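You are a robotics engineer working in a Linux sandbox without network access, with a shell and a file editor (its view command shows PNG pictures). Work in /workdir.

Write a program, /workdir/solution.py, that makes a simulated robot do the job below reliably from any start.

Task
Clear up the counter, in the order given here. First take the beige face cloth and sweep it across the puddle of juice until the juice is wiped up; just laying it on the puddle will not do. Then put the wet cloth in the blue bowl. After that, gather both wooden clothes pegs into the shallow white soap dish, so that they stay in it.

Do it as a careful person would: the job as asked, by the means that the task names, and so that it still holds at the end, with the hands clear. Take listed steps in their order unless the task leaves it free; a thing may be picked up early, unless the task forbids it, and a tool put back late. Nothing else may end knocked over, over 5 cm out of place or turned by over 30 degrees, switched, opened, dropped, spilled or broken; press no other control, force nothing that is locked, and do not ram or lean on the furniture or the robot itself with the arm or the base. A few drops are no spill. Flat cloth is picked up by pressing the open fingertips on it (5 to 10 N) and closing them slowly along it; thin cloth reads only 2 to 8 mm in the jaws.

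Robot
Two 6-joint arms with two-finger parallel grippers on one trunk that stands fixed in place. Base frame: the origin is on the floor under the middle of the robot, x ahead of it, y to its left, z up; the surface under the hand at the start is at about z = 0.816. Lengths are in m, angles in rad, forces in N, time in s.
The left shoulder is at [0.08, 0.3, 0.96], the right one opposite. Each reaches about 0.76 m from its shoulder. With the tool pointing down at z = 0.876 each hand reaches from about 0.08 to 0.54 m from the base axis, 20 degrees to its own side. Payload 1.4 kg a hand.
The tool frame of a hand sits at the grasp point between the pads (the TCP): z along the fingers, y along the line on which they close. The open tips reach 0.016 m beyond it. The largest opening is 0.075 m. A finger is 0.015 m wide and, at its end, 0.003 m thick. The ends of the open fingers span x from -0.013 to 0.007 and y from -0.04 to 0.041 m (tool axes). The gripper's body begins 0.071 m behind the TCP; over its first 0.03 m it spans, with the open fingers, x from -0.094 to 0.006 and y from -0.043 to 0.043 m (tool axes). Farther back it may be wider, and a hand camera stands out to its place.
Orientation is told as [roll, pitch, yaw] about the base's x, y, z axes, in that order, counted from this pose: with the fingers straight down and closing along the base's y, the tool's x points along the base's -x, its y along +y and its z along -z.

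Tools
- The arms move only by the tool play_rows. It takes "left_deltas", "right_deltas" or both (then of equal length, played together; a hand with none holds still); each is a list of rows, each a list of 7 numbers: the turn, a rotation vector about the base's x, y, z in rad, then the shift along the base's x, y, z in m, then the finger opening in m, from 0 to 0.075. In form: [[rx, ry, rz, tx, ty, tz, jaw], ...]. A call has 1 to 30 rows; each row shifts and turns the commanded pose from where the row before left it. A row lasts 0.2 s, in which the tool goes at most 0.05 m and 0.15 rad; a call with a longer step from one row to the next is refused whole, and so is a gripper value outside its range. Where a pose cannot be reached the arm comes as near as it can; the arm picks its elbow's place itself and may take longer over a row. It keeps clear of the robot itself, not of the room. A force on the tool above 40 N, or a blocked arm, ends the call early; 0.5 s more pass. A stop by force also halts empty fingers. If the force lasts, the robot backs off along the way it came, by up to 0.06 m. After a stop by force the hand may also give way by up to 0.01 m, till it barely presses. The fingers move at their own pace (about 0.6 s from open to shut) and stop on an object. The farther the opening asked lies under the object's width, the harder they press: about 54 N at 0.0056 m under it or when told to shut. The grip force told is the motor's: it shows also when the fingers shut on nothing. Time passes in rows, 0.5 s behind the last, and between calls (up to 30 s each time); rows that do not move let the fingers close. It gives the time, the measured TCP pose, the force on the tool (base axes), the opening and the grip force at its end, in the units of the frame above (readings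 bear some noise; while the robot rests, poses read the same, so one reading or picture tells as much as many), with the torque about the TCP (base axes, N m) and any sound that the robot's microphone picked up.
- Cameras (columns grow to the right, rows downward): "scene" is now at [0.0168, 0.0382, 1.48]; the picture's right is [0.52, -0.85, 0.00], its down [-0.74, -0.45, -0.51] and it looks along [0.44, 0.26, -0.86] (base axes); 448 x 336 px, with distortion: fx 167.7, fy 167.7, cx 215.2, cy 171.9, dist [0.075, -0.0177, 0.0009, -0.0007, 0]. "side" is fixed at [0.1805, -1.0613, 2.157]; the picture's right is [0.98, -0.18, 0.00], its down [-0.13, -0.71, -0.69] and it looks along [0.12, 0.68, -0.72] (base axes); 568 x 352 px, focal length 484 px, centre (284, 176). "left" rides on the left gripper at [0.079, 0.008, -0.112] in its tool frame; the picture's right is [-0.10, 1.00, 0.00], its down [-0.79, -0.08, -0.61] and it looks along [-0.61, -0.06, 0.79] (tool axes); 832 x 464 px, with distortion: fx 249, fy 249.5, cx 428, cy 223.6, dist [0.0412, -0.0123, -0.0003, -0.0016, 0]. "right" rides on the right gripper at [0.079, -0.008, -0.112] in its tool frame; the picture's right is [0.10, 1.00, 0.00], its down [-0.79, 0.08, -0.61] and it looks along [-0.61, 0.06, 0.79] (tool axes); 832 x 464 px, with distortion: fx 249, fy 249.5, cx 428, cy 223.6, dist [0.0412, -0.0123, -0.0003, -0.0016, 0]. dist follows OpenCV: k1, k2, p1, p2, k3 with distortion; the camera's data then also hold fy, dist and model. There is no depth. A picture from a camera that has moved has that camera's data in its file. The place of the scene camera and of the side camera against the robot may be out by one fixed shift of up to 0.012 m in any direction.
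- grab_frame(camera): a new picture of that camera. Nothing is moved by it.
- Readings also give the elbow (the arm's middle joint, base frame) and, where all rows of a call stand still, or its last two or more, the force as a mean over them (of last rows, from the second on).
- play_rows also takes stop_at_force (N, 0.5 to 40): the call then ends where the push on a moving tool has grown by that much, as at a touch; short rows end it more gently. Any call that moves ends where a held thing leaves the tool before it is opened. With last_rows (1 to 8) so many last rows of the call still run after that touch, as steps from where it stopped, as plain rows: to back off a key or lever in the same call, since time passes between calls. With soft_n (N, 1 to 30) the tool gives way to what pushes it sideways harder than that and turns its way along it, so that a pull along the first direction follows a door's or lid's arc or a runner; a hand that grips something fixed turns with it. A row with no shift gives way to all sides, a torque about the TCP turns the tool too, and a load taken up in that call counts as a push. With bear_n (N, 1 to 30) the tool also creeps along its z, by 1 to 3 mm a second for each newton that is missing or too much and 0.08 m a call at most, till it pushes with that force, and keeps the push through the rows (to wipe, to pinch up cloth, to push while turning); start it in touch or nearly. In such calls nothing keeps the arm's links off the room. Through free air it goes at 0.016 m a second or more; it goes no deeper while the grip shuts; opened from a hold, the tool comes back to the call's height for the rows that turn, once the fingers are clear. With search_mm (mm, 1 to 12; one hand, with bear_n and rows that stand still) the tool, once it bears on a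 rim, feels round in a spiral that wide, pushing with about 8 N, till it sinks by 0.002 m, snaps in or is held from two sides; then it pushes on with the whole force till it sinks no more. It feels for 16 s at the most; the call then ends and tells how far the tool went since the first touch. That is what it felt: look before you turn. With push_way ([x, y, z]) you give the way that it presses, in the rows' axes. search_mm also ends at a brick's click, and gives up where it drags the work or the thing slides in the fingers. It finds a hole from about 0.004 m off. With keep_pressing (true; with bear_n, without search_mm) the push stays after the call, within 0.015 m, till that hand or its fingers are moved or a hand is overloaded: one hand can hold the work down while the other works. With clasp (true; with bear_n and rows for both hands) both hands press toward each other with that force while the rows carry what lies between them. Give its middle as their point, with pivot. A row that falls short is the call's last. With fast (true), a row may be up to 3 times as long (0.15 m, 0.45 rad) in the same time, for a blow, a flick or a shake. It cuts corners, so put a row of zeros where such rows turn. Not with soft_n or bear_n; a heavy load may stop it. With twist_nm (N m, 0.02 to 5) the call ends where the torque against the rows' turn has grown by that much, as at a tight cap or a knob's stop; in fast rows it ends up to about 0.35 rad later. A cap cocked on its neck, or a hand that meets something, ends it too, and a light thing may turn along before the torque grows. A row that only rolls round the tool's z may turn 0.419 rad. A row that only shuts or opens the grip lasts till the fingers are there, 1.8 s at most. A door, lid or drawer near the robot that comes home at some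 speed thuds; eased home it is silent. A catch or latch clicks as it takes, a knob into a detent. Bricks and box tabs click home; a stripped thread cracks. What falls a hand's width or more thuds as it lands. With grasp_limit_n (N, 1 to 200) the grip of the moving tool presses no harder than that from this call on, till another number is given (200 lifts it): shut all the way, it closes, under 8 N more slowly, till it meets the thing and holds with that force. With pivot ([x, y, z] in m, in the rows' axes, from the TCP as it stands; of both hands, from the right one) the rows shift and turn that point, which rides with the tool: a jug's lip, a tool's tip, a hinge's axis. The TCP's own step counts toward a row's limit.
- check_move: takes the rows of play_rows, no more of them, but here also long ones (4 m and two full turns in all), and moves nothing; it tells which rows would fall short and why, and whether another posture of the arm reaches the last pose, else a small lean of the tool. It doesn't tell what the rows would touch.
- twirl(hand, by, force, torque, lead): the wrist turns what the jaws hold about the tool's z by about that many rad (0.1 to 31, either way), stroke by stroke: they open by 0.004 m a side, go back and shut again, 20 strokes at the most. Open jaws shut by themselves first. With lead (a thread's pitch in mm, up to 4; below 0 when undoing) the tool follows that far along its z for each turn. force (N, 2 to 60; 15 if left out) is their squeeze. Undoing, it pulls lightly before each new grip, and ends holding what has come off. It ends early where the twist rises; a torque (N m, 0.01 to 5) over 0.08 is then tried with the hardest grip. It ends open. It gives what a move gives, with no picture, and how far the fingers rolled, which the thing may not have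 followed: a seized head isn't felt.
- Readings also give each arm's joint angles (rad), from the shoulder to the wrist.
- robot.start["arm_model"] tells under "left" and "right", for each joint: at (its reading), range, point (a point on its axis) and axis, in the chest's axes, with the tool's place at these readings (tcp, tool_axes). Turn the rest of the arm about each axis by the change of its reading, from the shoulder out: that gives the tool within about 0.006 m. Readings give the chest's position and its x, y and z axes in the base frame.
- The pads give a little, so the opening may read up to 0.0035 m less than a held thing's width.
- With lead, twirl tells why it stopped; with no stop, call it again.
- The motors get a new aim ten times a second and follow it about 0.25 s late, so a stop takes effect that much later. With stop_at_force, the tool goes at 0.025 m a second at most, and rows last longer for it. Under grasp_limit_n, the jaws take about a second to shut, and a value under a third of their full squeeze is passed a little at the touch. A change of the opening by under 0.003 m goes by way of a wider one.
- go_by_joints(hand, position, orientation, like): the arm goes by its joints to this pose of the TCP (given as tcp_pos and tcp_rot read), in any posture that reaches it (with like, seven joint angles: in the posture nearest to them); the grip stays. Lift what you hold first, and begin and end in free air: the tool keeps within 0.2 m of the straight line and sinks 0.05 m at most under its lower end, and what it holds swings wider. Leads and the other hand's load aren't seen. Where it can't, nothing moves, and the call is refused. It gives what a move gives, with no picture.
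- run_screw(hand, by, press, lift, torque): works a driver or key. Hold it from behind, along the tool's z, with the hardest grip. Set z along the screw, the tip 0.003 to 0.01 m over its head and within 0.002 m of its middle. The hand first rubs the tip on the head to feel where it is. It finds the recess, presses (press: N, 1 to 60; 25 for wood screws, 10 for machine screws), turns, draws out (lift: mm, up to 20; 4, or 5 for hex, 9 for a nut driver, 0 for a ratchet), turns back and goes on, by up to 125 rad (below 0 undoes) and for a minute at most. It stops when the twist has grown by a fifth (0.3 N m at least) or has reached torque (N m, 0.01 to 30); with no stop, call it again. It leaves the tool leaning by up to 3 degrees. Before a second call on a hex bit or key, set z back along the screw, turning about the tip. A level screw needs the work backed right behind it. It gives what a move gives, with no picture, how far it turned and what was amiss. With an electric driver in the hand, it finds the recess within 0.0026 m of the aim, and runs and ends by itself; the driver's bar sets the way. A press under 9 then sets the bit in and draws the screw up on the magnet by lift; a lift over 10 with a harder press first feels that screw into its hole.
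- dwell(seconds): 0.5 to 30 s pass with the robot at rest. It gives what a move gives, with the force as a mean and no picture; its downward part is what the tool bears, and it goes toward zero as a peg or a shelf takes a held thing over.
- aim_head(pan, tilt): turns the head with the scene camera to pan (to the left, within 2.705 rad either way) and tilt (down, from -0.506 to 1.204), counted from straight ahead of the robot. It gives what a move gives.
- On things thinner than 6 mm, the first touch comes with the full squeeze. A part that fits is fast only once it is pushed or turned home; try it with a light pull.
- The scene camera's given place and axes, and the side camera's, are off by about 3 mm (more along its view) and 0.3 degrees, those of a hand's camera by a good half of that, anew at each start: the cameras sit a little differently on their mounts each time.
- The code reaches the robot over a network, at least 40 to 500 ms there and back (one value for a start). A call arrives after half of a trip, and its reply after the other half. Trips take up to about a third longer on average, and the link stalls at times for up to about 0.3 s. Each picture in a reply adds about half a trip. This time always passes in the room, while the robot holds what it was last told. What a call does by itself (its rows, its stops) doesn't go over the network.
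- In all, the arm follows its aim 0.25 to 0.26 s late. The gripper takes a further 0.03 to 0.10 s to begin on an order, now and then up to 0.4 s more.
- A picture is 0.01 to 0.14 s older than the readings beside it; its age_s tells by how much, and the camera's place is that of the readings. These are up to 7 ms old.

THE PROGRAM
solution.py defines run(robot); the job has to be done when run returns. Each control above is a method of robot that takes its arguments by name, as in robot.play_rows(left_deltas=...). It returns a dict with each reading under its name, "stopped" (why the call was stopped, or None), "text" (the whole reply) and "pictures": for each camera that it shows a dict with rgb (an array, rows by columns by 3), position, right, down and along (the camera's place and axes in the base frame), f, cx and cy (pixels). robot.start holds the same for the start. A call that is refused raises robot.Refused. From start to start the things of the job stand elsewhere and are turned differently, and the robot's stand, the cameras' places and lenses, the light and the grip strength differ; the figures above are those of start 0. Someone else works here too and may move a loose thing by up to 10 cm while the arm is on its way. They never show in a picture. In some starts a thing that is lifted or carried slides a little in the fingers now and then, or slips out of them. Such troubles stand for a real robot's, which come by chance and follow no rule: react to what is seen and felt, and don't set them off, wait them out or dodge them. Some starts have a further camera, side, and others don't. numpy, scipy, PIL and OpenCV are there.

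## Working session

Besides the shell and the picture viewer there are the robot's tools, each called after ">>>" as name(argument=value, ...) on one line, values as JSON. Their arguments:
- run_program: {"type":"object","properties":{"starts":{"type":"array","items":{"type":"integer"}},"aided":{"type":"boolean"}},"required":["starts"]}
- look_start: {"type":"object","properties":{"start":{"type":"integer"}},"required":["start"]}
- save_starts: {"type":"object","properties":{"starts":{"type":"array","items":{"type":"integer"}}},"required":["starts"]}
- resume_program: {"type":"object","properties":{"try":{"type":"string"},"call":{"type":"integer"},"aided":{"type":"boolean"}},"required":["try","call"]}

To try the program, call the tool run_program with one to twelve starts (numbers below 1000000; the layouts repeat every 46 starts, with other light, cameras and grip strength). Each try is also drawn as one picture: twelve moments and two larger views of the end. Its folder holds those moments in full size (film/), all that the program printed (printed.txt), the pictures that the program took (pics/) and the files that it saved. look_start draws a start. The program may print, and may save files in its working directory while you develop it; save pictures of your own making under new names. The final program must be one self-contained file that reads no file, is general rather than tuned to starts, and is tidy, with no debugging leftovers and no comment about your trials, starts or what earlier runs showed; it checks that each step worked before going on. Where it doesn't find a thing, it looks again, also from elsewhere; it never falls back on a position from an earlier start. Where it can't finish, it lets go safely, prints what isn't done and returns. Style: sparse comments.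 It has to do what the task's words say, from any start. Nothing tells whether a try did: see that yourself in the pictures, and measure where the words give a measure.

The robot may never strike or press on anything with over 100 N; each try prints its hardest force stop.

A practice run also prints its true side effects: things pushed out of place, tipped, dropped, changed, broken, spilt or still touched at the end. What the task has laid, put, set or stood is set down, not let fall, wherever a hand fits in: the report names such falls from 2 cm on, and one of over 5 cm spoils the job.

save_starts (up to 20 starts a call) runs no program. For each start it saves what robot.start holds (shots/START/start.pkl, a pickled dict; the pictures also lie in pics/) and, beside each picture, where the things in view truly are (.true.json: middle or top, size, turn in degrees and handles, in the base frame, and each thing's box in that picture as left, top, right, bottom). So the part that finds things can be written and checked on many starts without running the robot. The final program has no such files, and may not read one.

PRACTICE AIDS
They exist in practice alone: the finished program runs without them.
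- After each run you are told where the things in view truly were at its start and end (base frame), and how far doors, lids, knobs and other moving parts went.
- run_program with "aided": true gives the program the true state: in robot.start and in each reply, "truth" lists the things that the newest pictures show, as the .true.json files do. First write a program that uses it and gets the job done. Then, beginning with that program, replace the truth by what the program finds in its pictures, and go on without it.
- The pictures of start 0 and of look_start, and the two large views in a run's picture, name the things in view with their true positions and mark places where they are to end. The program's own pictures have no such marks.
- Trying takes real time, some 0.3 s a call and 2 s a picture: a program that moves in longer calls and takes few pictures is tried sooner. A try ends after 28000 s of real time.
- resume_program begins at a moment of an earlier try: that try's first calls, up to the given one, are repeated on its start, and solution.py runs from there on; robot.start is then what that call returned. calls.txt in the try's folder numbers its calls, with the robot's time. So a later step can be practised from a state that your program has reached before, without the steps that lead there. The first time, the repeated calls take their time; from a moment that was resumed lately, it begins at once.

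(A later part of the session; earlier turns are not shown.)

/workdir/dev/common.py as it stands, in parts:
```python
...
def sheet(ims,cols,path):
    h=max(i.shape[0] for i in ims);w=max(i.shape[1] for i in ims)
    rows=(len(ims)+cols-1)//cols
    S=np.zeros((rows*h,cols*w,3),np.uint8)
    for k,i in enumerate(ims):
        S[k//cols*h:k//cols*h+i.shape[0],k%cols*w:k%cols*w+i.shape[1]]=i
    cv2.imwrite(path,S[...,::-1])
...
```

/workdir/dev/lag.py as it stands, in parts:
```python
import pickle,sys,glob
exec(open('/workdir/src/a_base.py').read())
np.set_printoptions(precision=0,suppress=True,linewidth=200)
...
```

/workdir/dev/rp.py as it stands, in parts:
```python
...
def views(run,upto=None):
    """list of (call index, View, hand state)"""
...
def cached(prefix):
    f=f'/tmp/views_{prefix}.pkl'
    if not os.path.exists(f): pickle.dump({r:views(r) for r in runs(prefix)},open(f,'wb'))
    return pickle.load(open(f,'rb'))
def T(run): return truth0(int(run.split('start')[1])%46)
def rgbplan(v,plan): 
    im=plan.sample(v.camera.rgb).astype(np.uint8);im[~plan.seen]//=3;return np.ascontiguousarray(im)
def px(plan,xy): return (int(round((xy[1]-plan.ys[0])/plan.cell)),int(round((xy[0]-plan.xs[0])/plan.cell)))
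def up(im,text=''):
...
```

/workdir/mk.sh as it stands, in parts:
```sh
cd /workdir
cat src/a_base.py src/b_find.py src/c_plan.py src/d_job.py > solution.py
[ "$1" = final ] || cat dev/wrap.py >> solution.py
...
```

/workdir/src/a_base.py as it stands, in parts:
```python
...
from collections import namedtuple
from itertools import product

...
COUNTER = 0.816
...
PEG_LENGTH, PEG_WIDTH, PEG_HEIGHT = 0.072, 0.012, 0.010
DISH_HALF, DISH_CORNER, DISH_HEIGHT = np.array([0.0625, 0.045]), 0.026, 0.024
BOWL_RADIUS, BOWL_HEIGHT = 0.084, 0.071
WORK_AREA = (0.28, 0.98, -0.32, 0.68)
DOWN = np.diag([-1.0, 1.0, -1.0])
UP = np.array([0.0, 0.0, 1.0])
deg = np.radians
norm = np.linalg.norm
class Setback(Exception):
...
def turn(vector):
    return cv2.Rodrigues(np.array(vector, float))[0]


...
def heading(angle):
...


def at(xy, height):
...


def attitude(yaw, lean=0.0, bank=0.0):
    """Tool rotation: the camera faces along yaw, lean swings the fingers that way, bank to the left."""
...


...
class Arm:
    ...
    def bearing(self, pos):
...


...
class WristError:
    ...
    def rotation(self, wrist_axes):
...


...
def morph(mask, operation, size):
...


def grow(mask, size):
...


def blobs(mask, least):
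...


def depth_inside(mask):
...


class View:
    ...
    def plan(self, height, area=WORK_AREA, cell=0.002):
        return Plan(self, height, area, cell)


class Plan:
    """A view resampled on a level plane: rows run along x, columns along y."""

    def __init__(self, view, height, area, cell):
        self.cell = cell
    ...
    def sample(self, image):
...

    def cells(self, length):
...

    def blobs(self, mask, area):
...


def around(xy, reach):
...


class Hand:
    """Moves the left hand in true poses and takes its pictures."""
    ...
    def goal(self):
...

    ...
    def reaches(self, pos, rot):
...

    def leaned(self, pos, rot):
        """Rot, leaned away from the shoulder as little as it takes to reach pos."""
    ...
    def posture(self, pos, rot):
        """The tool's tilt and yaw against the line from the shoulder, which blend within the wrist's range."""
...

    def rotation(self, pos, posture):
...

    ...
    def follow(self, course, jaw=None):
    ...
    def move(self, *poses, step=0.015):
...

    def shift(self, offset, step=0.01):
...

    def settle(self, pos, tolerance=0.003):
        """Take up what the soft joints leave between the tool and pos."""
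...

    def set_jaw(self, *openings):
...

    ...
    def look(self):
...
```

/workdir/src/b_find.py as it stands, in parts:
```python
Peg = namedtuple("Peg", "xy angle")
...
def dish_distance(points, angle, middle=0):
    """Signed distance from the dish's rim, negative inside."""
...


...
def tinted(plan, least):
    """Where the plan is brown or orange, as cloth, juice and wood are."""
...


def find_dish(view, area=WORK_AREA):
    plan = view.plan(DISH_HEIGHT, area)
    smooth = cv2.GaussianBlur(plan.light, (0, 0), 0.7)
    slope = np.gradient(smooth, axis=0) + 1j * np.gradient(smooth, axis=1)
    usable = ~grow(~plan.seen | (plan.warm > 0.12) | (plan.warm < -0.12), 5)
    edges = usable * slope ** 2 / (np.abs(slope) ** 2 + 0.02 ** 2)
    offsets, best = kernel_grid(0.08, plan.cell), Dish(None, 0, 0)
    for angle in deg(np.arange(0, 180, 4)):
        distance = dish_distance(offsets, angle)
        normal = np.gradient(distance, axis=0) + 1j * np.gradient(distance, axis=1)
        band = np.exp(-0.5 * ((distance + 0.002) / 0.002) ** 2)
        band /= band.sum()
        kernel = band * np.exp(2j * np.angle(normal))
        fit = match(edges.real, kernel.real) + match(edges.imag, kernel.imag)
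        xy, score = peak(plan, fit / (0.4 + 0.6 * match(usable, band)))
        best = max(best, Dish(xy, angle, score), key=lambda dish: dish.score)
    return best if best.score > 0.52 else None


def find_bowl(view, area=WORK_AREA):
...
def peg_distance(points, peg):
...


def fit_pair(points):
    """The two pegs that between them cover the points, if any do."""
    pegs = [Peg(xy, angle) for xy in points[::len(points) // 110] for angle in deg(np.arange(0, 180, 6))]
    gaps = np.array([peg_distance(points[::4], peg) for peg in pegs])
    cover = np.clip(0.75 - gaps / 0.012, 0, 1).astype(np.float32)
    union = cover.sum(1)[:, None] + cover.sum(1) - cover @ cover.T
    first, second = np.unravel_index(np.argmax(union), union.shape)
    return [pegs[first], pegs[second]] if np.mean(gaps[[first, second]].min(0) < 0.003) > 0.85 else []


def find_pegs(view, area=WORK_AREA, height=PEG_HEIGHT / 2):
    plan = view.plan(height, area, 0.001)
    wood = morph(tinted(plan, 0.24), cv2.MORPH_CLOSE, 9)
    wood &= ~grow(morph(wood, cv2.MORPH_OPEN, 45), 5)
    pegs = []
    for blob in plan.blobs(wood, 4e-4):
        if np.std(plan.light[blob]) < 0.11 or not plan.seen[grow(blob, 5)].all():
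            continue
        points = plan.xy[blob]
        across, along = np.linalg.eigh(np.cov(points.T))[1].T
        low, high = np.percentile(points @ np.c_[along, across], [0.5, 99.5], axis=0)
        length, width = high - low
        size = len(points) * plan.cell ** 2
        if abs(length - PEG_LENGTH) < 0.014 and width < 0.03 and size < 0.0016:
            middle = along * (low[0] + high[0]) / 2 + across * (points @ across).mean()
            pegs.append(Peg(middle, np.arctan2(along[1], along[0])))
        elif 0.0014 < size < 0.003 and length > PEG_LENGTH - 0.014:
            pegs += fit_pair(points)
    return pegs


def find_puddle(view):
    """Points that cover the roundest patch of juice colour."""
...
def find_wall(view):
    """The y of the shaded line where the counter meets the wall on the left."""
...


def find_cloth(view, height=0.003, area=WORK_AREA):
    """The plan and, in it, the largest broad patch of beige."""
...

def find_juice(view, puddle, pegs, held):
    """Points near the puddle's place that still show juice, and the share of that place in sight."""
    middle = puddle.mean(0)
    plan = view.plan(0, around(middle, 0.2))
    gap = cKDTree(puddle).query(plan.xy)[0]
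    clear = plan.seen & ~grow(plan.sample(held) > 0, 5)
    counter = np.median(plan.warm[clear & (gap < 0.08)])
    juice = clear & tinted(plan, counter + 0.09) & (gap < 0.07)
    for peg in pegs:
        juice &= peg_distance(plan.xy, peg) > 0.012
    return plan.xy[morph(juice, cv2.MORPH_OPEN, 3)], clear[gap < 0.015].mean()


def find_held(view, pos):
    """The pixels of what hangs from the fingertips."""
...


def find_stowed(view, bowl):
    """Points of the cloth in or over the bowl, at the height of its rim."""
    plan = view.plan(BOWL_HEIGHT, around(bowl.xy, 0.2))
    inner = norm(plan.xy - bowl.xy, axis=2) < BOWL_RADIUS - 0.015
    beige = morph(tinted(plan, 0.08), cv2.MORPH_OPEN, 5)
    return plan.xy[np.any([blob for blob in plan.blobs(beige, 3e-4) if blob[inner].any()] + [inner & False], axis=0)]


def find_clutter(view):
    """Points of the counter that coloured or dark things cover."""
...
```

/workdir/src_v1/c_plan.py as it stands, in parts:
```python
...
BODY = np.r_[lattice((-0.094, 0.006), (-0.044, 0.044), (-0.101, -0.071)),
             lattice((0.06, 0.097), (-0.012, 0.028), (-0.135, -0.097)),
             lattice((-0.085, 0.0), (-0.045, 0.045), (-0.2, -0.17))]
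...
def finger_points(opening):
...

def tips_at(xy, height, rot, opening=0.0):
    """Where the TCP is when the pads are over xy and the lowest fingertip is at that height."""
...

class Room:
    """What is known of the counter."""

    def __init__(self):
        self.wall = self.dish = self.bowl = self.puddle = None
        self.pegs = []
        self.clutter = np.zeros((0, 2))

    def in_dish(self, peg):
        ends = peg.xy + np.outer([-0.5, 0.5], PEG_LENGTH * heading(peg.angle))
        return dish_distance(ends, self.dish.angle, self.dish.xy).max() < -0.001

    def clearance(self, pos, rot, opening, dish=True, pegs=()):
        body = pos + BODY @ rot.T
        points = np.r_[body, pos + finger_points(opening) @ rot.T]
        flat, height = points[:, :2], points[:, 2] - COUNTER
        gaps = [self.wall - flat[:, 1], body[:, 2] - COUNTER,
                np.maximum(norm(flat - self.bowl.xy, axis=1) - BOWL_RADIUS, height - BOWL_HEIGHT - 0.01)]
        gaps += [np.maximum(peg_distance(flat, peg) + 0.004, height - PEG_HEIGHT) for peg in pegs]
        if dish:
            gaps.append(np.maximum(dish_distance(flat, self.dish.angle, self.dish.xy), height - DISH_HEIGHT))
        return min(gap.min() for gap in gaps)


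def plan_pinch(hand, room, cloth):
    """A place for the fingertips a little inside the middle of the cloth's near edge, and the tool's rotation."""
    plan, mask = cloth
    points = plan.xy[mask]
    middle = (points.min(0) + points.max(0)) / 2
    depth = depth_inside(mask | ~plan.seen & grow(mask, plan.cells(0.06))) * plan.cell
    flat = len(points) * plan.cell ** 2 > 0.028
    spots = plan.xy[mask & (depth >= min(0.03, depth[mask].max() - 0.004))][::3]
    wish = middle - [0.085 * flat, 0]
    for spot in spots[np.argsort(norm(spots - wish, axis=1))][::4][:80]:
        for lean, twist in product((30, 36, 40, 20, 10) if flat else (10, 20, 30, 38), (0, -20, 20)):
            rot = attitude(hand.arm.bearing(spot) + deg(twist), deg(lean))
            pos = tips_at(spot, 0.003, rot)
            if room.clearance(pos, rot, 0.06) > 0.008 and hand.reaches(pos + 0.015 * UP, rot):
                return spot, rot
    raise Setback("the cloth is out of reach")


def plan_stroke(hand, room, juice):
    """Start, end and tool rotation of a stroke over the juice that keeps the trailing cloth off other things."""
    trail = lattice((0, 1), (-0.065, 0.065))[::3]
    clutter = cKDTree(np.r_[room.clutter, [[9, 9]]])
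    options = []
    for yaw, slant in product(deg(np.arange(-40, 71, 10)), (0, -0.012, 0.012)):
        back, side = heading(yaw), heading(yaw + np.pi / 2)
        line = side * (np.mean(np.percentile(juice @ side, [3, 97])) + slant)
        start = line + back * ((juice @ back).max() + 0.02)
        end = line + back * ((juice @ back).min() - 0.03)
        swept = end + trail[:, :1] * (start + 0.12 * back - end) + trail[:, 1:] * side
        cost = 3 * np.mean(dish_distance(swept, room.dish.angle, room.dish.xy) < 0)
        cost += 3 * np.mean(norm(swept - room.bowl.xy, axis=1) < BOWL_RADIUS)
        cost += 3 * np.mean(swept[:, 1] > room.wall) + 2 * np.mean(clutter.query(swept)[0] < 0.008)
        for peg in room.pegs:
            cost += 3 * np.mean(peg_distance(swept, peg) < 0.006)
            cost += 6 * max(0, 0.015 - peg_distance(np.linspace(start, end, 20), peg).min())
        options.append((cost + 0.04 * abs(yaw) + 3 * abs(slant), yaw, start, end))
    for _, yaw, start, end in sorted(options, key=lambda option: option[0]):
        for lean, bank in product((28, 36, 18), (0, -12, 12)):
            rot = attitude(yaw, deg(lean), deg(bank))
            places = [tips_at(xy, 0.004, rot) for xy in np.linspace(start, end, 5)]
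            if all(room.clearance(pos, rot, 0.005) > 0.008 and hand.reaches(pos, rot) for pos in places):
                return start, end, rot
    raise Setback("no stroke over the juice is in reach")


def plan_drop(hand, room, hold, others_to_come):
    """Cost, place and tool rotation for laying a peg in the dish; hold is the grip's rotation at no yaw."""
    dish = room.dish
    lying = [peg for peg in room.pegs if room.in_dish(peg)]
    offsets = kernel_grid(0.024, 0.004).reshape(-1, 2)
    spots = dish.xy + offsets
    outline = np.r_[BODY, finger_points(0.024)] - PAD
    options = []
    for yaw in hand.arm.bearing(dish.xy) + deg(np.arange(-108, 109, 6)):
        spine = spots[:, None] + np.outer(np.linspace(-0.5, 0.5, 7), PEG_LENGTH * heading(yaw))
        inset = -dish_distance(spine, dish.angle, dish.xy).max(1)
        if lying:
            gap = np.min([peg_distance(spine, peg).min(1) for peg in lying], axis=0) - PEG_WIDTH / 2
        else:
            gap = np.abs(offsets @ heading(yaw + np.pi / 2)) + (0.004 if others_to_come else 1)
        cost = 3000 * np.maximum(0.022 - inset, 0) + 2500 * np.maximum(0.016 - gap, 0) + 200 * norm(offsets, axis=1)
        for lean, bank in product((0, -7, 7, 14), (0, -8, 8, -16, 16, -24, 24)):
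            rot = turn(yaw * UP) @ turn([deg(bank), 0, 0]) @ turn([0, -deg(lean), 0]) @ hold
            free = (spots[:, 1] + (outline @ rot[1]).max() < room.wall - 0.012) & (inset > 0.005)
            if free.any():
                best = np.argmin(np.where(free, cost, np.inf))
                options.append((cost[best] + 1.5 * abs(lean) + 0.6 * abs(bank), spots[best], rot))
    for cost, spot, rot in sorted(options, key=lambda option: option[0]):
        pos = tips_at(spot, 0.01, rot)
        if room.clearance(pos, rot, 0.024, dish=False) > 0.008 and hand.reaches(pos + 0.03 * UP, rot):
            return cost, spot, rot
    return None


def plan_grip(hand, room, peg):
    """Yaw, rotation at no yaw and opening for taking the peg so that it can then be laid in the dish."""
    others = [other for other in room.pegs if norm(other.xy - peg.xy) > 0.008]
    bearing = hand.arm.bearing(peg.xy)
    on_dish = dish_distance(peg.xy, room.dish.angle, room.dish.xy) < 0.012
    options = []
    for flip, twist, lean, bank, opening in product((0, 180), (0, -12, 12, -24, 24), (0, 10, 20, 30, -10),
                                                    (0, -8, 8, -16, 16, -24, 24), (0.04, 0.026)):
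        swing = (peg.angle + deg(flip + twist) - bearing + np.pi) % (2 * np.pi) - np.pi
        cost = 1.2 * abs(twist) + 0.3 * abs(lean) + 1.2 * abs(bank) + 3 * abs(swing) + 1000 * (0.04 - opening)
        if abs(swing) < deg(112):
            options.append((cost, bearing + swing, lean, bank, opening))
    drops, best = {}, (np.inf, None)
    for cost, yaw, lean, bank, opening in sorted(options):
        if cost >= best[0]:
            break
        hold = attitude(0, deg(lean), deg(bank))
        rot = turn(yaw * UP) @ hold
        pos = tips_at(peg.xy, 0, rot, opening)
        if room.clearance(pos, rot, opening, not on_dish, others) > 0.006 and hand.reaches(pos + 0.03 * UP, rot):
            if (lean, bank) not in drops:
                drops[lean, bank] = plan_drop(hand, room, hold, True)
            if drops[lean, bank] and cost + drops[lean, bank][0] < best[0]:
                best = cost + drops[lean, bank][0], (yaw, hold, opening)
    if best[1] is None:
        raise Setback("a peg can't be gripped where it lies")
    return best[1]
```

```bash
cd /workdir/dev && cat > t9.py <<'E'
from rp import *
rows=[]
for pre in ('012','013'):
  for r,vs in cached(pre).items():
    t=T(r);b=np.array(t['small plastic bowl'][0]['centre'][:2]);P=[np.array(p['centre'][:2]) for p in t['clothes peg']];d=np.array(t['soap dish'][0]['centre'][:2])
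    L=open(f'/workdir/runs/{r}/notes.txt').read().split('\n')
    who={int(l.split()[0]):l for l in L if 'grab_frame' in l}
    for v in vs[1:]:
        if pre=='013' and not any(k in who[v.call] for k in('survey','peg/look')): continue
        plan=v.plan(.005,WORK_AREA,.001);raw=tinted(plan,.24);wood=morph(raw,cv2.MORPH_CLOSE,9);wood&=~grow(morph(wood,cv2.MORPH_OPEN,45),5)
        for blob in plan.blobs(wood,4e-4):
            if not plan.seen[grow(blob,5)].all(): continue
            pts=plan.xy[blob];ac,al=np.linalg.eigh(np.cov(pts.T))[1].T
            lo,hi=np.percentile(pts@np.c_[al,ac],[.5,99.5],axis=0);l,w=hi-lo;size=len(pts)*1e-6;m=pts.mean(0)
            if size>.003 or l<.058: continue
            sol=(raw&blob).sum()*1e-6/cv2.contourArea(cv2.convexHull(pts.astype(np.float32)))
            kind='peg' if min(norm(m-p) for p in P)<.03 else 'dish' if norm(m-d)<.05 else 'bowl' if norm(m-b)<.16 and pre=='013' and v.call>35 else 'X'
            c=v.camera.position;el=np.degrees(np.arctan2(c[2]-COUNTER,norm(c[:2]-m)))
            rows.append((kind,r,v.call,m.round(3),np.array([size*1e3,l,w,np.std(plan.light[blob]),sol,el,np.median(plan.warm[blob])])))
for k in ('peg','dish','bowl','X'):
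    a=np.array([x[4] for x in rows if x[0]==k]);print(k,len(a));print(np.percentile(a,[0,3,50,97,100],axis=0))
for x in rows:
    if x[0]=='X' and x[4][3]>.11 or x[0]=='peg' and (abs(x[4][1]-.072)>.012 or x[4][0]>1.5): print(*x)
print([max(p['centre'][0] for p in truth0(s)['clothes peg']) for s in range(46)])
E
python3 t9.py
```

```text
peg 88
[[ 0.76   0.063  0.013  0.151  0.806 23.37   0.355]
 [ 0.821  0.067  0.013  0.171  0.817 34.413  0.359]
 [ 1.051  0.071  0.015  0.253  0.911 54.47   0.453]
 [ 1.498  0.078  0.021  0.381  0.988 73.148  0.523]
 [ 1.66   0.085  0.023  0.507  0.995 79.032  0.556]]
dish 11
[[ 0.908  0.068  0.014  0.14   0.862 39.138  0.345]
 [ 0.939  0.068  0.014  0.145  0.883 39.276  0.35 ]
 [ 1.391  0.073  0.019  0.193  0.952 44.668  0.452]
 [ 1.532  0.08   0.021  0.229  0.964 49.909  0.511]
 [ 1.56   0.081  0.022  0.231  0.964 51.223  0.522]]
bowl 6
[[ 0.956  0.061  0.023  0.137  0.556 20.742  0.266]
 [ 1.041  0.062  0.023  0.15   0.558 22.472  0.266]
 [ 1.634  0.073  0.033  0.236  0.792 35.455  0.269]
 [ 2.037  0.083  0.043  0.25   0.948 43.184  0.289]
 [ 2.084  0.083  0.044  0.25   0.97  43.214  0.291]]
X 49
[[ 0.457  0.058  0.012  0.026  0.035 12.074  0.269]
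 [ 0.522  0.059  0.014  0.033  0.053 14.081  0.284]
 [ 0.857  0.143  0.069  0.217  0.114 24.089  0.303]
 [ 2.08   0.207  0.149  0.294  0.966 45.038  0.523]
 [ 2.237  0.288  0.156  0.307  1.059 57.962  0.64 ]]
X 012_start47 7 [0.873 0.037] [ 0.776  0.154  0.138  0.294  0.051 25.697  0.29 ]
peg 012_start47 9 [0.387 0.014] [ 1.626  0.072  0.022  0.301  0.955 41.036  0.528]
X 012_start47 13 [0.871 0.065] [ 0.557  0.171  0.085  0.292  0.06  29.965  0.298]
X 012_start49 7 [0.907 0.026] [ 1.115  0.206  0.107  0.263  0.065 24.043  0.299]
X 012_start50 7 [0.879 0.049] [ 0.857  0.152  0.125  0.217  0.07  25.544  0.301]
X 012_start50 13 [0.872 0.067] [ 0.571  0.164  0.083  0.263  0.07  29.868  0.302]
X 012_start53 7 [0.918 0.073] [ 1.002  0.196  0.091  0.292  0.068 24.739  0.298]
X 012_start53 11 [0.918 0.06 ] [ 1.039  0.208  0.082  0.249  0.073 17.945  0.296]
peg 012_start58 11 [0.455 0.162] [ 1.394  0.085  0.018  0.323  0.886 28.493  0.454]
X 012_start58 13 [0.869 0.133] [ 0.926  0.179  0.156  0.307  0.035 29.565  0.293]
X 012_start58 13 [0.972 0.502] [ 0.834  0.059  0.019  0.152  1.048 22.227  0.64 ]
X 012_start61 7 [0.877 0.046] [ 0.794  0.143  0.118  0.244  0.073 25.444  0.305]
peg 012_start62 11 [0.533 0.138] [ 1.66   0.078  0.023  0.368  0.917 31.091  0.469]
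X 012_start62 13 [0.911 0.092] [ 0.679  0.165  0.072  0.221  0.079 27.674  0.292]
X 012_start70 7 [0.916 0.085] [ 0.703  0.136  0.069  0.186  0.122 24.893  0.302]
X 012_start70 11 [0.915 0.076] [ 1.044  0.131  0.083  0.166  0.132 18.196  0.29 ]
X 012_start70 13 [0.913 0.08 ] [ 0.822  0.179  0.075  0.261  0.072 27.579  0.296]
X 012_start78 7 [0.911 0.034] [ 0.897  0.169  0.084  0.233  0.079 24.438  0.296]
X 012_start84 7 [0.88  0.033] [ 1.004  0.175  0.131  0.247  0.061 25.332  0.306]
peg 012_start84 9 [0.415 0.071] [ 1.507  0.072  0.021  0.267  0.929 41.137  0.473]
X 012_start85 7 [0.914 0.024] [ 1.075  0.201  0.101  0.289  0.068 23.994  0.304]
X 012_start87 7 [0.913 0.081] [ 0.787  0.176  0.078  0.26   0.068 25.057  0.296]
X 012_start87 13 [0.91  0.072] [ 0.883  0.183  0.091  0.294  0.055 28.002  0.292]
X 013_start49 7 [0.909 0.028] [ 1.18   0.207  0.108  0.287  0.068 24.136  0.303]
X 013_start50 7 [0.876 0.04 ] [ 1.029  0.16   0.13   0.229  0.068 25.498  0.306]
X 013_start50 77 [ 0.873 -0.003] [ 1.861  0.288  0.143  0.248  0.061 14.44   0.293]
X 013_start50 84 [0.893 0.021] [ 2.038  0.195  0.091  0.263  0.101 16.231  0.269]
X 013_start50 92 [0.866 0.016] [ 2.237  0.139  0.154  0.192  0.114 14.676  0.281]
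X 013_start53 7 [0.909 0.088] [ 0.929  0.151  0.081  0.225  0.108 25.112  0.302]
X 013_start53 21 [0.928 0.056] [ 1.266  0.203  0.069  0.268  0.099 14.009  0.291]
X 013_start53 37 [0.928 0.06 ] [ 1.189  0.197  0.084  0.255  0.088 14.683  0.288]
X 013_start58 5 [0.973 0.502] [ 0.741  0.058  0.017  0.132  1.059 24.316  0.464]
X 013_start58 7 [0.884 0.181] [ 0.517  0.143  0.059  0.224  0.095 27.122  0.302]
X 013_start58 53 [0.886 0.16 ] [ 0.682  0.145  0.058  0.232  0.121 21.877  0.299]
[0.385, 0.388, 0.449, 0.43, 0.42, 0.424, 0.466, 0.548, 0.425, 0.478, 0.446, 0.511, 0.452, 0.425, 0.429, 0.396, 0.533, 0.43, 0.412, 0.464, 0.421, 0.475, 0.402, 0.441, 0.468, 0.434, 0.47, 0.471, 0.453, 0.446, 0.482, 0.498, 0.46, 0.4, 0.527, 0.462, 0.439, 0.389, 0.412, 0.431, 0.449, 0.557, 0.46, 0.383, 0.462, 0.438]
```

```bash
cd /workdir && python3 - <<'E'
def sub(path, old, new):
    s=open(path).read()
    assert s.count(old)==1,(path,old,s.count(old))
    open(path,'w').write(s.replace(old,new))
A='src/a_base.py';B='src/b_find.py';C='src/c_plan.py'
sub(A,'''        return Plan(self, height, area, cell)
''','''        return Plan(self, height, area, cell)

    def raised(self, xy, height):
        """Where the line of sight to a point of the counter passes that height."""
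        eye = self.camera.position
        return xy + (eye[:2] - xy) * height / (eye[2] - COUNTER)
''')
sub(B,"best.score > 0.52","best.score > 0.6")
sub(B,'''def find_pegs(view, area=WORK_AREA, height=PEG_HEIGHT / 2):
    plan = view.plan(height, area, 0.001)''','''def find_pegs(view, area=PEG_AREA):
    plan = view.plan(PEG_HEIGHT / 2, area, 0.001)''')
sub(B,'''        if np.std(plan.light[blob]) < 0.11 or not plan.seen[grow(blob, 5)].all():''','''        if np.std(plan.light[blob]) < 0.11 or np.median(plan.warm[blob]) < 0.31 or not plan.seen[grow(blob, 5)].all():''')
sub(B,"width < 0.03 and size < 0.0016","width < 0.027 and size < 0.00175")
sub(A,"WORK_AREA = (0.28, 0.98, -0.32, 0.68)\n","WORK_AREA = (0.28, 0.98, -0.32, 0.68)\nPEG_AREA = (0.26, 0.76, -0.32, 0.68)\n")

s=open(C).read()
i=s.index("class Room:");j=s.index("def plan_stroke(")
s=s[:i]+'''class Room:
    """What is known of the counter; pegs are the loose ones, laid those in the dish."""

    def __init__(self):
        self.wall = self.dish = self.bowl = self.cloth = self.puddle = None
        self.pegs, self.laid, self.clutter = [], [], np.zeros((0, 2))

    def shift_dish(self, dish):
        swing = (dish.angle - self.dish.angle + np.pi / 2) % np.pi - np.pi / 2
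        self.laid = [Peg(dish.xy + turn(swing * UP)[:2, :2] @ (peg.xy - self.dish.xy), peg.angle + swing)
                     for peg in self.laid]
        self.dish = dish

    def sort_pegs(self, view, dish):
        """The pegs that the view shows loose, and those that it shows within the dish's rim."""
        loose, laid = [], []
        for peg in find_pegs(view):
            ends = view.raised(peg.xy + np.outer([-0.48, 0.48], PEG_LENGTH * heading(peg.angle)), DISH_HEIGHT - 0.005)
            if dish and dish_distance(ends, dish.angle, dish.xy).max() < 0.002:
                laid.append(Peg(view.raised(peg.xy, 0.01), peg.angle))
            elif not self.bowl or norm(view.raised(peg.xy, BOWL_HEIGHT) - self.bowl.xy) > BOWL_RADIUS:
                loose.append(peg)
        return loose, laid

    def clearance(self, pos, rot, opening, dish=True, pegs=()):
        body = pos + BODY @ rot.T
        points = np.r_[body, pos + finger_points(opening) @ rot.T]
        flat, height = points[:, :2], points[:, 2] - COUNTER
        gaps = [(self.wall or np.inf) - flat[:, 1], body[:, 2] - COUNTER]
        gaps += [np.maximum(peg_distance(flat, peg) + 0.004, height - PEG_HEIGHT) for peg in pegs]
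        if self.bowl:
            gaps.append(np.maximum(norm(flat - self.bowl.xy, axis=1) - BOWL_RADIUS, height - BOWL_HEIGHT - 0.01))
        if self.dish and dish:
            gaps.append(np.maximum(dish_distance(flat, self.dish.angle, self.dish.xy), height - DISH_HEIGHT))
        return min(gap.min() for gap in gaps)


def plan_route(hand, room, pos, rot, height, step):
    """Up, across and down, by the lowest and straightest way that keeps clear of the wall and the bowl."""
    here, here_rot = hand.goal
    first, last = hand.posture(here, here_rot), hand.posture(pos, rot)
    best = (-np.inf, None)
    for lift, inset in product((0, 0.04, 0.08), (0, 0.16)):
        start, end = (np.r_[point[:2], max(point[2], COUNTER + height + lift)] for point in (here, pos))
        limit = [np.inf, (room.wall or np.inf) - inset, np.inf]
        way = [(start, first), (np.minimum(start, limit), first), (np.minimum(end, limit), last), (end, last), (pos, last)]
        try:
            course = hand.course([(point, hand.rotation(point, posture)) for point, posture in way], step)
        except Setback:
            continue
        gaps = np.array([room.clearance(*pose, hand.jaw) for pose in [hand.goal, *course]])
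        ends = np.array([min(norm(point[:2] - here[:2]), norm(point[:2] - pos[:2])) for point, _ in [hand.goal, *course]])
        spare = (gaps - np.minimum(min(gaps[0], gaps[-1], 0.012) - 0.002 + 0.4 * ends, 0.035)).min()
        if spare > best[0]:
            best = spare, course
        if spare >= 0:
            break
    if best[0] < -0.025:
        raise Setback("there is no clear way for the hand")
    return best[1]


def plan_pinch(hand, room, cloth):
    """A place for the fingertips a little inside the middle of the cloth's near edge, and the tool's rotation."""
    plan, mask = cloth
    points = plan.xy[mask]
    flat = len(points) * plan.cell ** 2 > 0.028
    wish = (points.min(0) + points.max(0)) / 2 - [0.085 * flat, 0]
    depth = depth_inside(mask | ~plan.seen & grow(mask, plan.cells(0.06)))[::4, ::4] * plan.cell
    usable = mask[::4, ::4] & (depth > 0.012)
    spots = plan.xy[::4, ::4][usable]
    costs = norm(spots - wish, axis=1) + 3 * np.maximum(0.03 - depth[usable], 0)
    leans = (30, 34, 38, 42, 46, 20, 10) if flat else (10, 20, 30, 38, 44)
    for spot in spots[np.argsort(costs)][:150]:
        for twist, lean in product((0, -20, 20), leans):
            rot = attitude(hand.arm.bearing(spot) + deg(twist), deg(lean))
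            pos = tips_at(spot, 0.003, rot)
            if room.clearance(pos, rot, 0.06) > 0.008 and hand.reaches(pos + 0.015 * UP, rot):
                return spot, rot
    raise Setback("the cloth is out of reach")


'''+s[j:]
s=s.replace('''def plan_drop(hand, room, hold, others_to_come):''','''def plan_drop(hand, room, hold):''')
s=s.replace('''    lying = [peg for peg in room.pegs if room.in_dish(peg)]
''','')
s=s.replace('''        if lying:
            gap = np.min([peg_distance(spine, peg).min(1) for peg in lying], axis=0) - PEG_WIDTH / 2
        else:
            gap = np.abs(offsets @ heading(yaw + np.pi / 2)) + (0.004 if others_to_come else 1)''','''        if room.laid:
            gap = np.min([peg_distance(spine, peg).min(1) for peg in room.laid], axis=0) - PEG_WIDTH / 2
        else:
            gap = np.abs(offsets @ heading(yaw + np.pi / 2)) + 0.004''')
s=s.replace("np.arange(-108, 109, 6)","np.arange(-102, 103, 6)").replace("abs(swing) < deg(112)","abs(swing) < deg(106)")
s=s.replace("options.append((cost[best] + 1.5 * abs(lean) + 0.6 * abs(bank), spots[best], rot))","options.append((cost[best] + 1.5 * abs(lean) + 0.6 * abs(bank) + 2 * abs(yaw - bearing), spots[best], rot))")
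s=s.replace("    for yaw in hand.arm.bearing(dish.xy) + deg(","    bearing = hand.arm.bearing(dish.xy)\n    for yaw in bearing + deg(")
s=s.replace("plan_drop(hand, room, hold, True)","plan_drop(hand, room, hold)")
s=s.replace("others = [other for other in room.pegs if norm(other.xy - peg.xy) > 0.008]","others = [other for other in room.pegs + room.laid if other is not peg]")
open(C,'w').write(s)
E
cat > src/d_job.py <<'E'


LOOKOUTS = [((0.32, 0.22, 1.04), 0, 12), ((0.39, 0.20, 1.08), 0, 22), ((0.49, 0.30, 1.03), 0, 30),
            ((0.38, 0.02, 1.04), -15, 20), ((0.33, 0.33, 1.04), 0, 14), ((0.42, 0.14, 1.02), 25, 25)]
CLOTH_CLEAR, CLOTH_OVER_BOWL = 0.25, 0.32
FEW_DROPS = 8


class Job:
    def __init__(self, robot):
        self.robot, self.hand, self.room = robot, Hand(robot), Room()
        self.views, self.rest_pose = [], None
        self.swept = self.wiped = self.stowed = False
        self.hand.view(robot.start["pictures"]["left"])

    def attempt(self, step, tries):
        """Repeat the step until it finds its work done."""
        for _ in range(tries):
            try:
                if step():
                    return
            except (Setback, self.robot.Refused) as trouble:
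                print(f"Setback: {trouble}")
                self.let_go()

    def holding(self):
        return self.hand.jaw == 0 and self.hand.opening > 0.0012

    def let_go(self):
        """Set down whatever is still held, where it lay or else right below, and draw the hand up."""
        hand = self.hand
        for pose in (self.rest_pose, (at(hand.pos, 0.03), hand.goal[1])):
            with suppress(Setback, self.robot.Refused):
                if pose and self.holding():
                    self.travel(*pose, step=0.02)
                    break
        with suppress(Setback, self.robot.Refused):
            hand.set_jaw(max(hand.jaw, min(hand.opening + 0.015, 0.075)))
            hand.move((at(hand.target, max(0.14, hand.target[2] - COUNTER)), hand.goal[1]))

    def travel(self, pos, rot, height=0.14, step=0.03, jaw=None):
        self.hand.follow(plan_route(self.hand, self.room, pos, rot, height, step), jaw)

    def carry(self, *poses, step=0.02):
        self.hand.move(*poses, step=step)
        self.check_hold()

    def check_hold(self):
        if not self.holding():
            raise Setback("the load slipped out of the fingers")

    def look_from(self, lookout, height=0.14):
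        place, yaw, lean = lookout
        self.travel(np.maximum(place, at((-1, -1), height)), attitude(deg(yaw), deg(lean)), height)
        if self.hand.jaw:
            self.hand.set_jaw(0)
        view = self.hand.look()
        self.hand.cast = self.hand.cast or view.cast
        return view

    def seek(self, find, name, height):
        for lookout in LOOKOUTS:
            found = find(self.look_from(lookout, height))
            self.check_hold()
            if found:
                return found
        raise Setback(f"the {name} is not in sight")

    def survey(self, enough):
        """Look the counter over from one place after another until enough() says so."""
        room, dishes, bowls, loose = self.room, [], [], []
        room.cloth, room.laid, self.views = None, [], []
        for lookout in LOOKOUTS:
            view = self.look_from(lookout)
            if self.holding():
                raise Setback("something clings to the fingers")
            self.views.append(view)
            dish, bowl = find_dish(view), find_bowl(view)
            dishes, bowls = dishes + [dish] * bool(dish), bowls + [bowl] * bool(bowl)
            room.dish = max(dishes, key=lambda seen: seen.score, default=room.dish)
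            room.bowl = max(bowls, key=lambda seen: seen.score, default=room.bowl)
            room.wall = room.wall or find_wall(view)
            pegs, laid = room.sort_pegs(view, dish if dish and norm(dish.xy - room.dish.xy) < 0.02 else room.dish)
            room.laid = max(laid, room.laid, key=len)
            loose += [peg for peg in pegs if apart(peg, loose)]
            room.pegs = [peg for peg in loose if apart(peg, room.laid)]
            room.cloth = max(filter(None, [room.cloth, find_cloth(view)]), key=lambda seen: seen.mask.sum(), default=None)
            if room.puddle is None:
                room.puddle = find_puddle(view)
            if len(self.views) > 1 and dishes and bowls and room.wall and enough():
                return
        if not (room.dish and room.bowl and room.wall):
            raise Setback("the dish, the bowl or the wall is not in sight")

    def all_pegs_seen(self):
        return len(self.room.pegs + self.room.laid) > 1

    def cloth_in_bowl(self):
        """The points of the cloth about the bowl, and the share of them within its rim."""
        points = np.concatenate([find_stowed(view, self.room.bowl) for view in self.views[:2]])
        inside = norm(points - self.room.bowl.xy, axis=1) < BOWL_RADIUS + 0.008
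        return points, inside.mean() if len(points) > 600 else 0

    def check_cloth(self):
        room = self.room
        self.stowed = self.cloth_in_bowl()[1] > 0.93
        if self.swept:
            sights = [find_juice(view, room.puddle, room.pegs + room.laid) for view in self.views[:2]]
            self.wiped = min(len(juice) for juice, _ in sights) < FEW_DROPS

    def cloth_step(self):
        room = self.room
        self.survey(lambda: room.puddle is not None and room.cloth and self.all_pegs_seen()
                    and (self.swept or len(self.views) > 2))
        if room.puddle is None:
            raise Setback("the puddle is not in sight")
        self.check_cloth()
        if self.wiped and self.stowed:
            return True
        if not self.swept:
            clutter = find_clutter(self.views[2])
            room.clutter = clutter[cKDTree(room.puddle).query(clutter)[0] > 0.015]
        points, share = self.cloth_in_bowl()
        if share > 0.35:
            self.pinch_in_bowl(points)
        else:
            self.pinch_on_counter()
        self.wipe()
        self.stow()
        return False

    def pinch_on_counter(self):
        hand, room = self.hand, self.room
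        if room.cloth is None:
            raise Setback("the cloth is not in sight")
        spot, rot = plan_pinch(hand, room, room.cloth)
        self.travel(tips_at(spot - 0.03 * heading(hand.arm.bearing(spot)), 0.075, rot), rot, jaw=0.06)
        cloth = find_cloth(hand.look())
        if cloth is None or not still_lies(room.cloth, cloth, spot):
            raise Setback("the cloth is not where it was")
        self.pinch(spot, rot, 0.018, 0.028)

    def pinch_in_bowl(self, points):
        hand, bowl = self.hand, self.room.bowl
        spot = bowl.xy + np.clip(points.mean(0) - bowl.xy, -0.012, 0.012)
        rot = attitude(hand.arm.bearing(spot), deg(10))
        rot = hand.leaned(tips_at(spot, 0.05, rot), rot)
        self.travel(tips_at(spot, 0.13, rot), rot, jaw=0.05)
        self.pinch(spot, rot, 0.04, 0.03)

    def pinch(self, spot, rot, height, press):
        hand = self.hand
        hand.move((tips_at(spot, height, rot), rot))
        hand.settle(tips_at(spot, height, rot), 0.005)
        hand.shift(-press * UP, 0.006)
        hand.set_jaw(*np.linspace(hand.jaw, 0, 9)[1:], 0)
        if not self.holding():
            raise Setback("the fingers shut without the cloth")
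        self.rest_pose = tips_at(spot, height, rot), rot
        hand.shift(0.03 * UP)
        self.carry((at(hand.target, CLOTH_CLEAR + height - 0.018), rot), step=0.015)

    def wipe(self):
        for _ in range(4):
            juice = self.juice_left() if self.swept else self.room.puddle
            if len(juice) < FEW_DROPS:
                return
            self.sweep(juice)

    def sweep(self, juice):
        """Lower the cloth behind the juice and draw it across in a zigzag."""
        start, end, rot = plan_stroke(self.hand, self.room, juice)
        back = (start - end) / norm(start - end)
        line = np.linspace(start, end, int(norm(start - end) / 0.02) + 2)
        line[1:-1] += np.outer(0.02 * (-1) ** np.arange(len(line) - 2), [-back[1], back[0]])
        self.carry((at(start, CLOTH_CLEAR), rot))
        self.carry((tips_at(start + 0.01 * back, 0.06, rot), rot), (tips_at(start, 0.012, rot), rot), step=0.015)
        self.swept = True
        self.carry(*[(tips_at(xy, 0.005, rot), rot) for xy in line], step=0.008)
        self.carry((tips_at(end + 0.01 * back, 0.08, rot), rot), (at(end + 0.05 * back, CLOTH_CLEAR), rot), step=0.015)

    def juice_left(self):
        """Hold the cloth aside and look at the puddle's place."""
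        hand, room = self.hand, self.room
        for offset in ([-0.06, 0.16], [-0.08, -0.14]):
            aside = np.minimum(room.puddle.mean(0) + offset, [np.inf, room.wall - 0.12])
            self.carry((at(aside, CLOTH_CLEAR + 0.02), attitude(0, deg(20))))
            view = hand.look()
            pegs = room.sort_pegs(view, room.dish)[0]
            juice, share = find_juice(view, room.puddle, pegs + room.pegs, find_held(view, hand.pos))
            room.pegs = pegs + [peg for peg in room.pegs if apart(peg, pegs)]
            if share > 0.9 or len(juice) >= FEW_DROPS:
                break
        return juice

    def stow(self):
        """Let the cloth down into the bowl in stages, keeping it over the middle."""
        hand, room = self.hand, self.room
        heights, offset = [CLOTH_OVER_BOWL, 0.23, 0.15], np.zeros(2)
        self.carry((at(hand.target, CLOTH_OVER_BOWL - 0.02), hand.goal[1]))
        for _ in range(12):
            yaw = hand.arm.bearing(room.bowl.xy)
            over, rot = room.bowl.xy - 0.025 * heading(yaw) - offset, attitude(yaw, deg(20))
            if not heights:
                break
            height = heights.pop(0)
            self.carry((at(over, height), rot), step=0.02 if height == CLOTH_OVER_BOWL else 0.012)
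            view = hand.look()
            if height == CLOTH_OVER_BOWL:
                offset = sideways_hang(view, hand.pos, yaw)
            bowl = find_bowl(view, cover=True)
            if bowl is None or norm(bowl.xy - room.bowl.xy) > 0.03:
                self.carry((at(over, CLOTH_OVER_BOWL), rot))
                room.bowl = self.seek(find_bowl, "bowl", CLOTH_OVER_BOWL - 0.02)
                heights = [CLOTH_OVER_BOWL, 0.23, 0.15]
        else:
            raise Setback("the bowl can't be made out under the cloth")
        self.carry((at(over + offset / 2, 0.06), rot), step=0.012)
        self.rest_pose = hand.goal
        hand.set_jaw(0.03, 0.03)
        hand.move((at(hand.target, 0.17), rot))

    def peg_step(self):
        room = self.room
        self.survey(self.all_pegs_seen)
        if len(room.laid) > 1:
            return True
        if not room.pegs:
            raise Setback("a peg is not in sight")
        self.peg_turn += 1
        self.lay_peg(self.pick_peg(room.pegs[self.peg_turn % len(room.pegs)]))
        return False

    peg_turn = -1

    def pick_peg(self, peg):
        """Grip the peg and return the grip's rotation at no yaw."""
        hand, room = self.hand, self.room
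        floor = 0.012 * (dish_distance(peg.xy, room.dish.angle, room.dish.xy) < 0.005)
        others = [other for other in room.pegs if other is not peg]
        for _ in range(3):
            yaw, hold, opening = plan_grip(hand, room, peg)
            rot = turn(yaw * UP) @ hold
            self.travel(tips_at(peg.xy, floor + 0.045, rot, opening), rot, 0.12, jaw=opening)
            found = [seen for seen in find_pegs(hand.look(), around(peg.xy, 0.12)) if norm(seen.xy - peg.xy) < 0.035]
            if not found:
                raise Setback("a peg is not where it was")
            before, peg = peg, min(found, key=lambda seen: norm(seen.xy - peg.xy))
            room.pegs = others + [peg]
            if norm(peg.xy - before.xy) < 0.012 and abs(np.sin(peg.angle - before.angle)) < 0.15:
                break
        above = tips_at(peg.xy, floor + 0.016, rot, opening)
        hand.move((above, rot), step=0.012)
        hand.settle(above)
        hand.shift((tips_at(peg.xy, floor - 0.007, rot, PEG_WIDTH)[2] - hand.pos[2]) * UP, 0.006)
        hand.set_jaw(0.02, 0, 0)
        if hand.opening < 0.004:
            raise Setback("the fingers shut without the peg")
        room.pegs, self.rest_pose = others, (tips_at(peg.xy, floor, rot), rot)
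        hand.shift(0.05 * UP)
        self.check_hold()
        return hold

    def lay_peg(self, hold):
        hand, room = self.hand, self.room
        for _ in range(5):
            plan = plan_drop(hand, room, hold)
            if plan is None:
                raise Setback("the dish is out of reach")
            _, spot, rot = plan
            self.travel(tips_at(spot, 0.045, rot), rot, 0.062, step=0.02)
            self.check_hold()
            before, dish = room.dish, find_dish(hand.look(), around(spot, 0.22))
            room.shift_dish(dish or self.seek(find_dish, "dish", 0.14))
            if dish and norm(dish.xy - before.xy) < 0.012 and abs(np.sin(dish.angle - before.angle)) < 0.2:
                break
        else:
            raise Setback("the dish can't be made out under the peg")
        above = tips_at(spot + dish.xy - before.xy, 0.03, rot)
        hand.move((above, rot), step=0.012)
        hand.settle(above)
        hand.shift(-0.024 * UP, 0.005)
        self.rest_pose = hand.goal
        hand.set_jaw(*[hand.opening + 0.011] * 2)
        hand.shift(0.05 * UP)

    def last_look(self):
        self.survey(self.all_pegs_seen)
        self.check_cloth()
        return True


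def run(robot):
    job = Job(robot)
    job.attempt(job.cloth_step, 8)
    job.attempt(job.peg_step, 9)
    job.attempt(job.last_look, 2)
    for done, work in ((job.wiped, "the juice is not wiped up"), (job.stowed, "the cloth is not in the bowl"),
                       (len(job.room.laid) > 1, "the pegs are not both in the dish")):
        if not done:
            print(f"Not done: {work}")
E
python3 - <<'E'
def sub(path, old, new):
    s=open(path).read()
    assert s.count(old)==1,(path,old,s.count(old))
    open(path,'w').write(s.replace(old,new))
A='/workdir/src/a_base.py';B='/workdir/src/b_find.py'
sub(A,"from itertools import product","from contextlib import suppress\nfrom itertools import product")
sub(B,"def fit_pair(points):",'''def apart(peg, others):
    return all(peg_distance(peg.xy, other) > 0.006 for other in others)


def fit_pair(points):''')
sub(B,"def find_juice(view, puddle, pegs, held):",'''def still_lies(before, now, spot):
    """Whether a second sight of the cloth has its outline around the spot where the first had it."""
    both = (norm(now.plan.xy - spot, axis=2) < 0.09) & before.plan.seen & now.plan.seen
    return (before.mask & now.mask & both).sum() > 0.7 * ((before.mask | now.mask) & both).sum()


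def find_juice(view, puddle, pegs, held=None):''')
sub(B,"    clear = plan.seen & ~grow(plan.sample(held) > 0, 5)\n","    clear = plan.seen if held is None else plan.seen & ~grow(plan.sample(held) > 0, 5)\n")
sub(B,"def find_stowed(view, bowl):",'''def sideways_hang(view, pos, yaw):
    """How far to one side of the fingers the middle of the cloth hangs."""
    plan, side = view.plan(pos[2] - COUNTER - 0.12, around(pos, 0.15)), heading(yaw + np.pi / 2)
    across = (plan.xy[plan.sample(find_held(view, pos)) > 0.5] - pos[:2]) @ side
    return side * np.clip(np.percentile(across, [2, 98]).mean() if len(across) else 0, -0.02, 0.02)


def find_stowed(view, bowl):''')
E
cd dev && cat > t10.py <<'E'
from rp import *
ims=[]
for r,vs in cached('013').items():
    L=open(f'/workdir/runs/{r}/notes.txt').read().split('\n');b=np.array(T(r)['small plastic bowl'][0]['centre'][:2])
    who={int(l.split()[0]):l for l in L if 'grab_frame' in l}
    for v in vs[1:]:
        if 'stow' in who[v.call] and '58' not in r:
            plan=v.plan(BOWL_HEIGHT,around(b,.16),.001);im=rgbplan(v,plan);cv2.circle(im,px(plan,b),84,(0,255,0))
            blue=plan.seen&(plan.warm<-.11);im[blue&~morph(blue,cv2.MORPH_ERODE,3)]=(255,0,0)
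            ims.append(up(im,f'{r} {v.pos[2]-COUNTER:.2f}'))
sheet(ims,3,'a.png')
E
python3 t10.py
```

```text
(no output)
```

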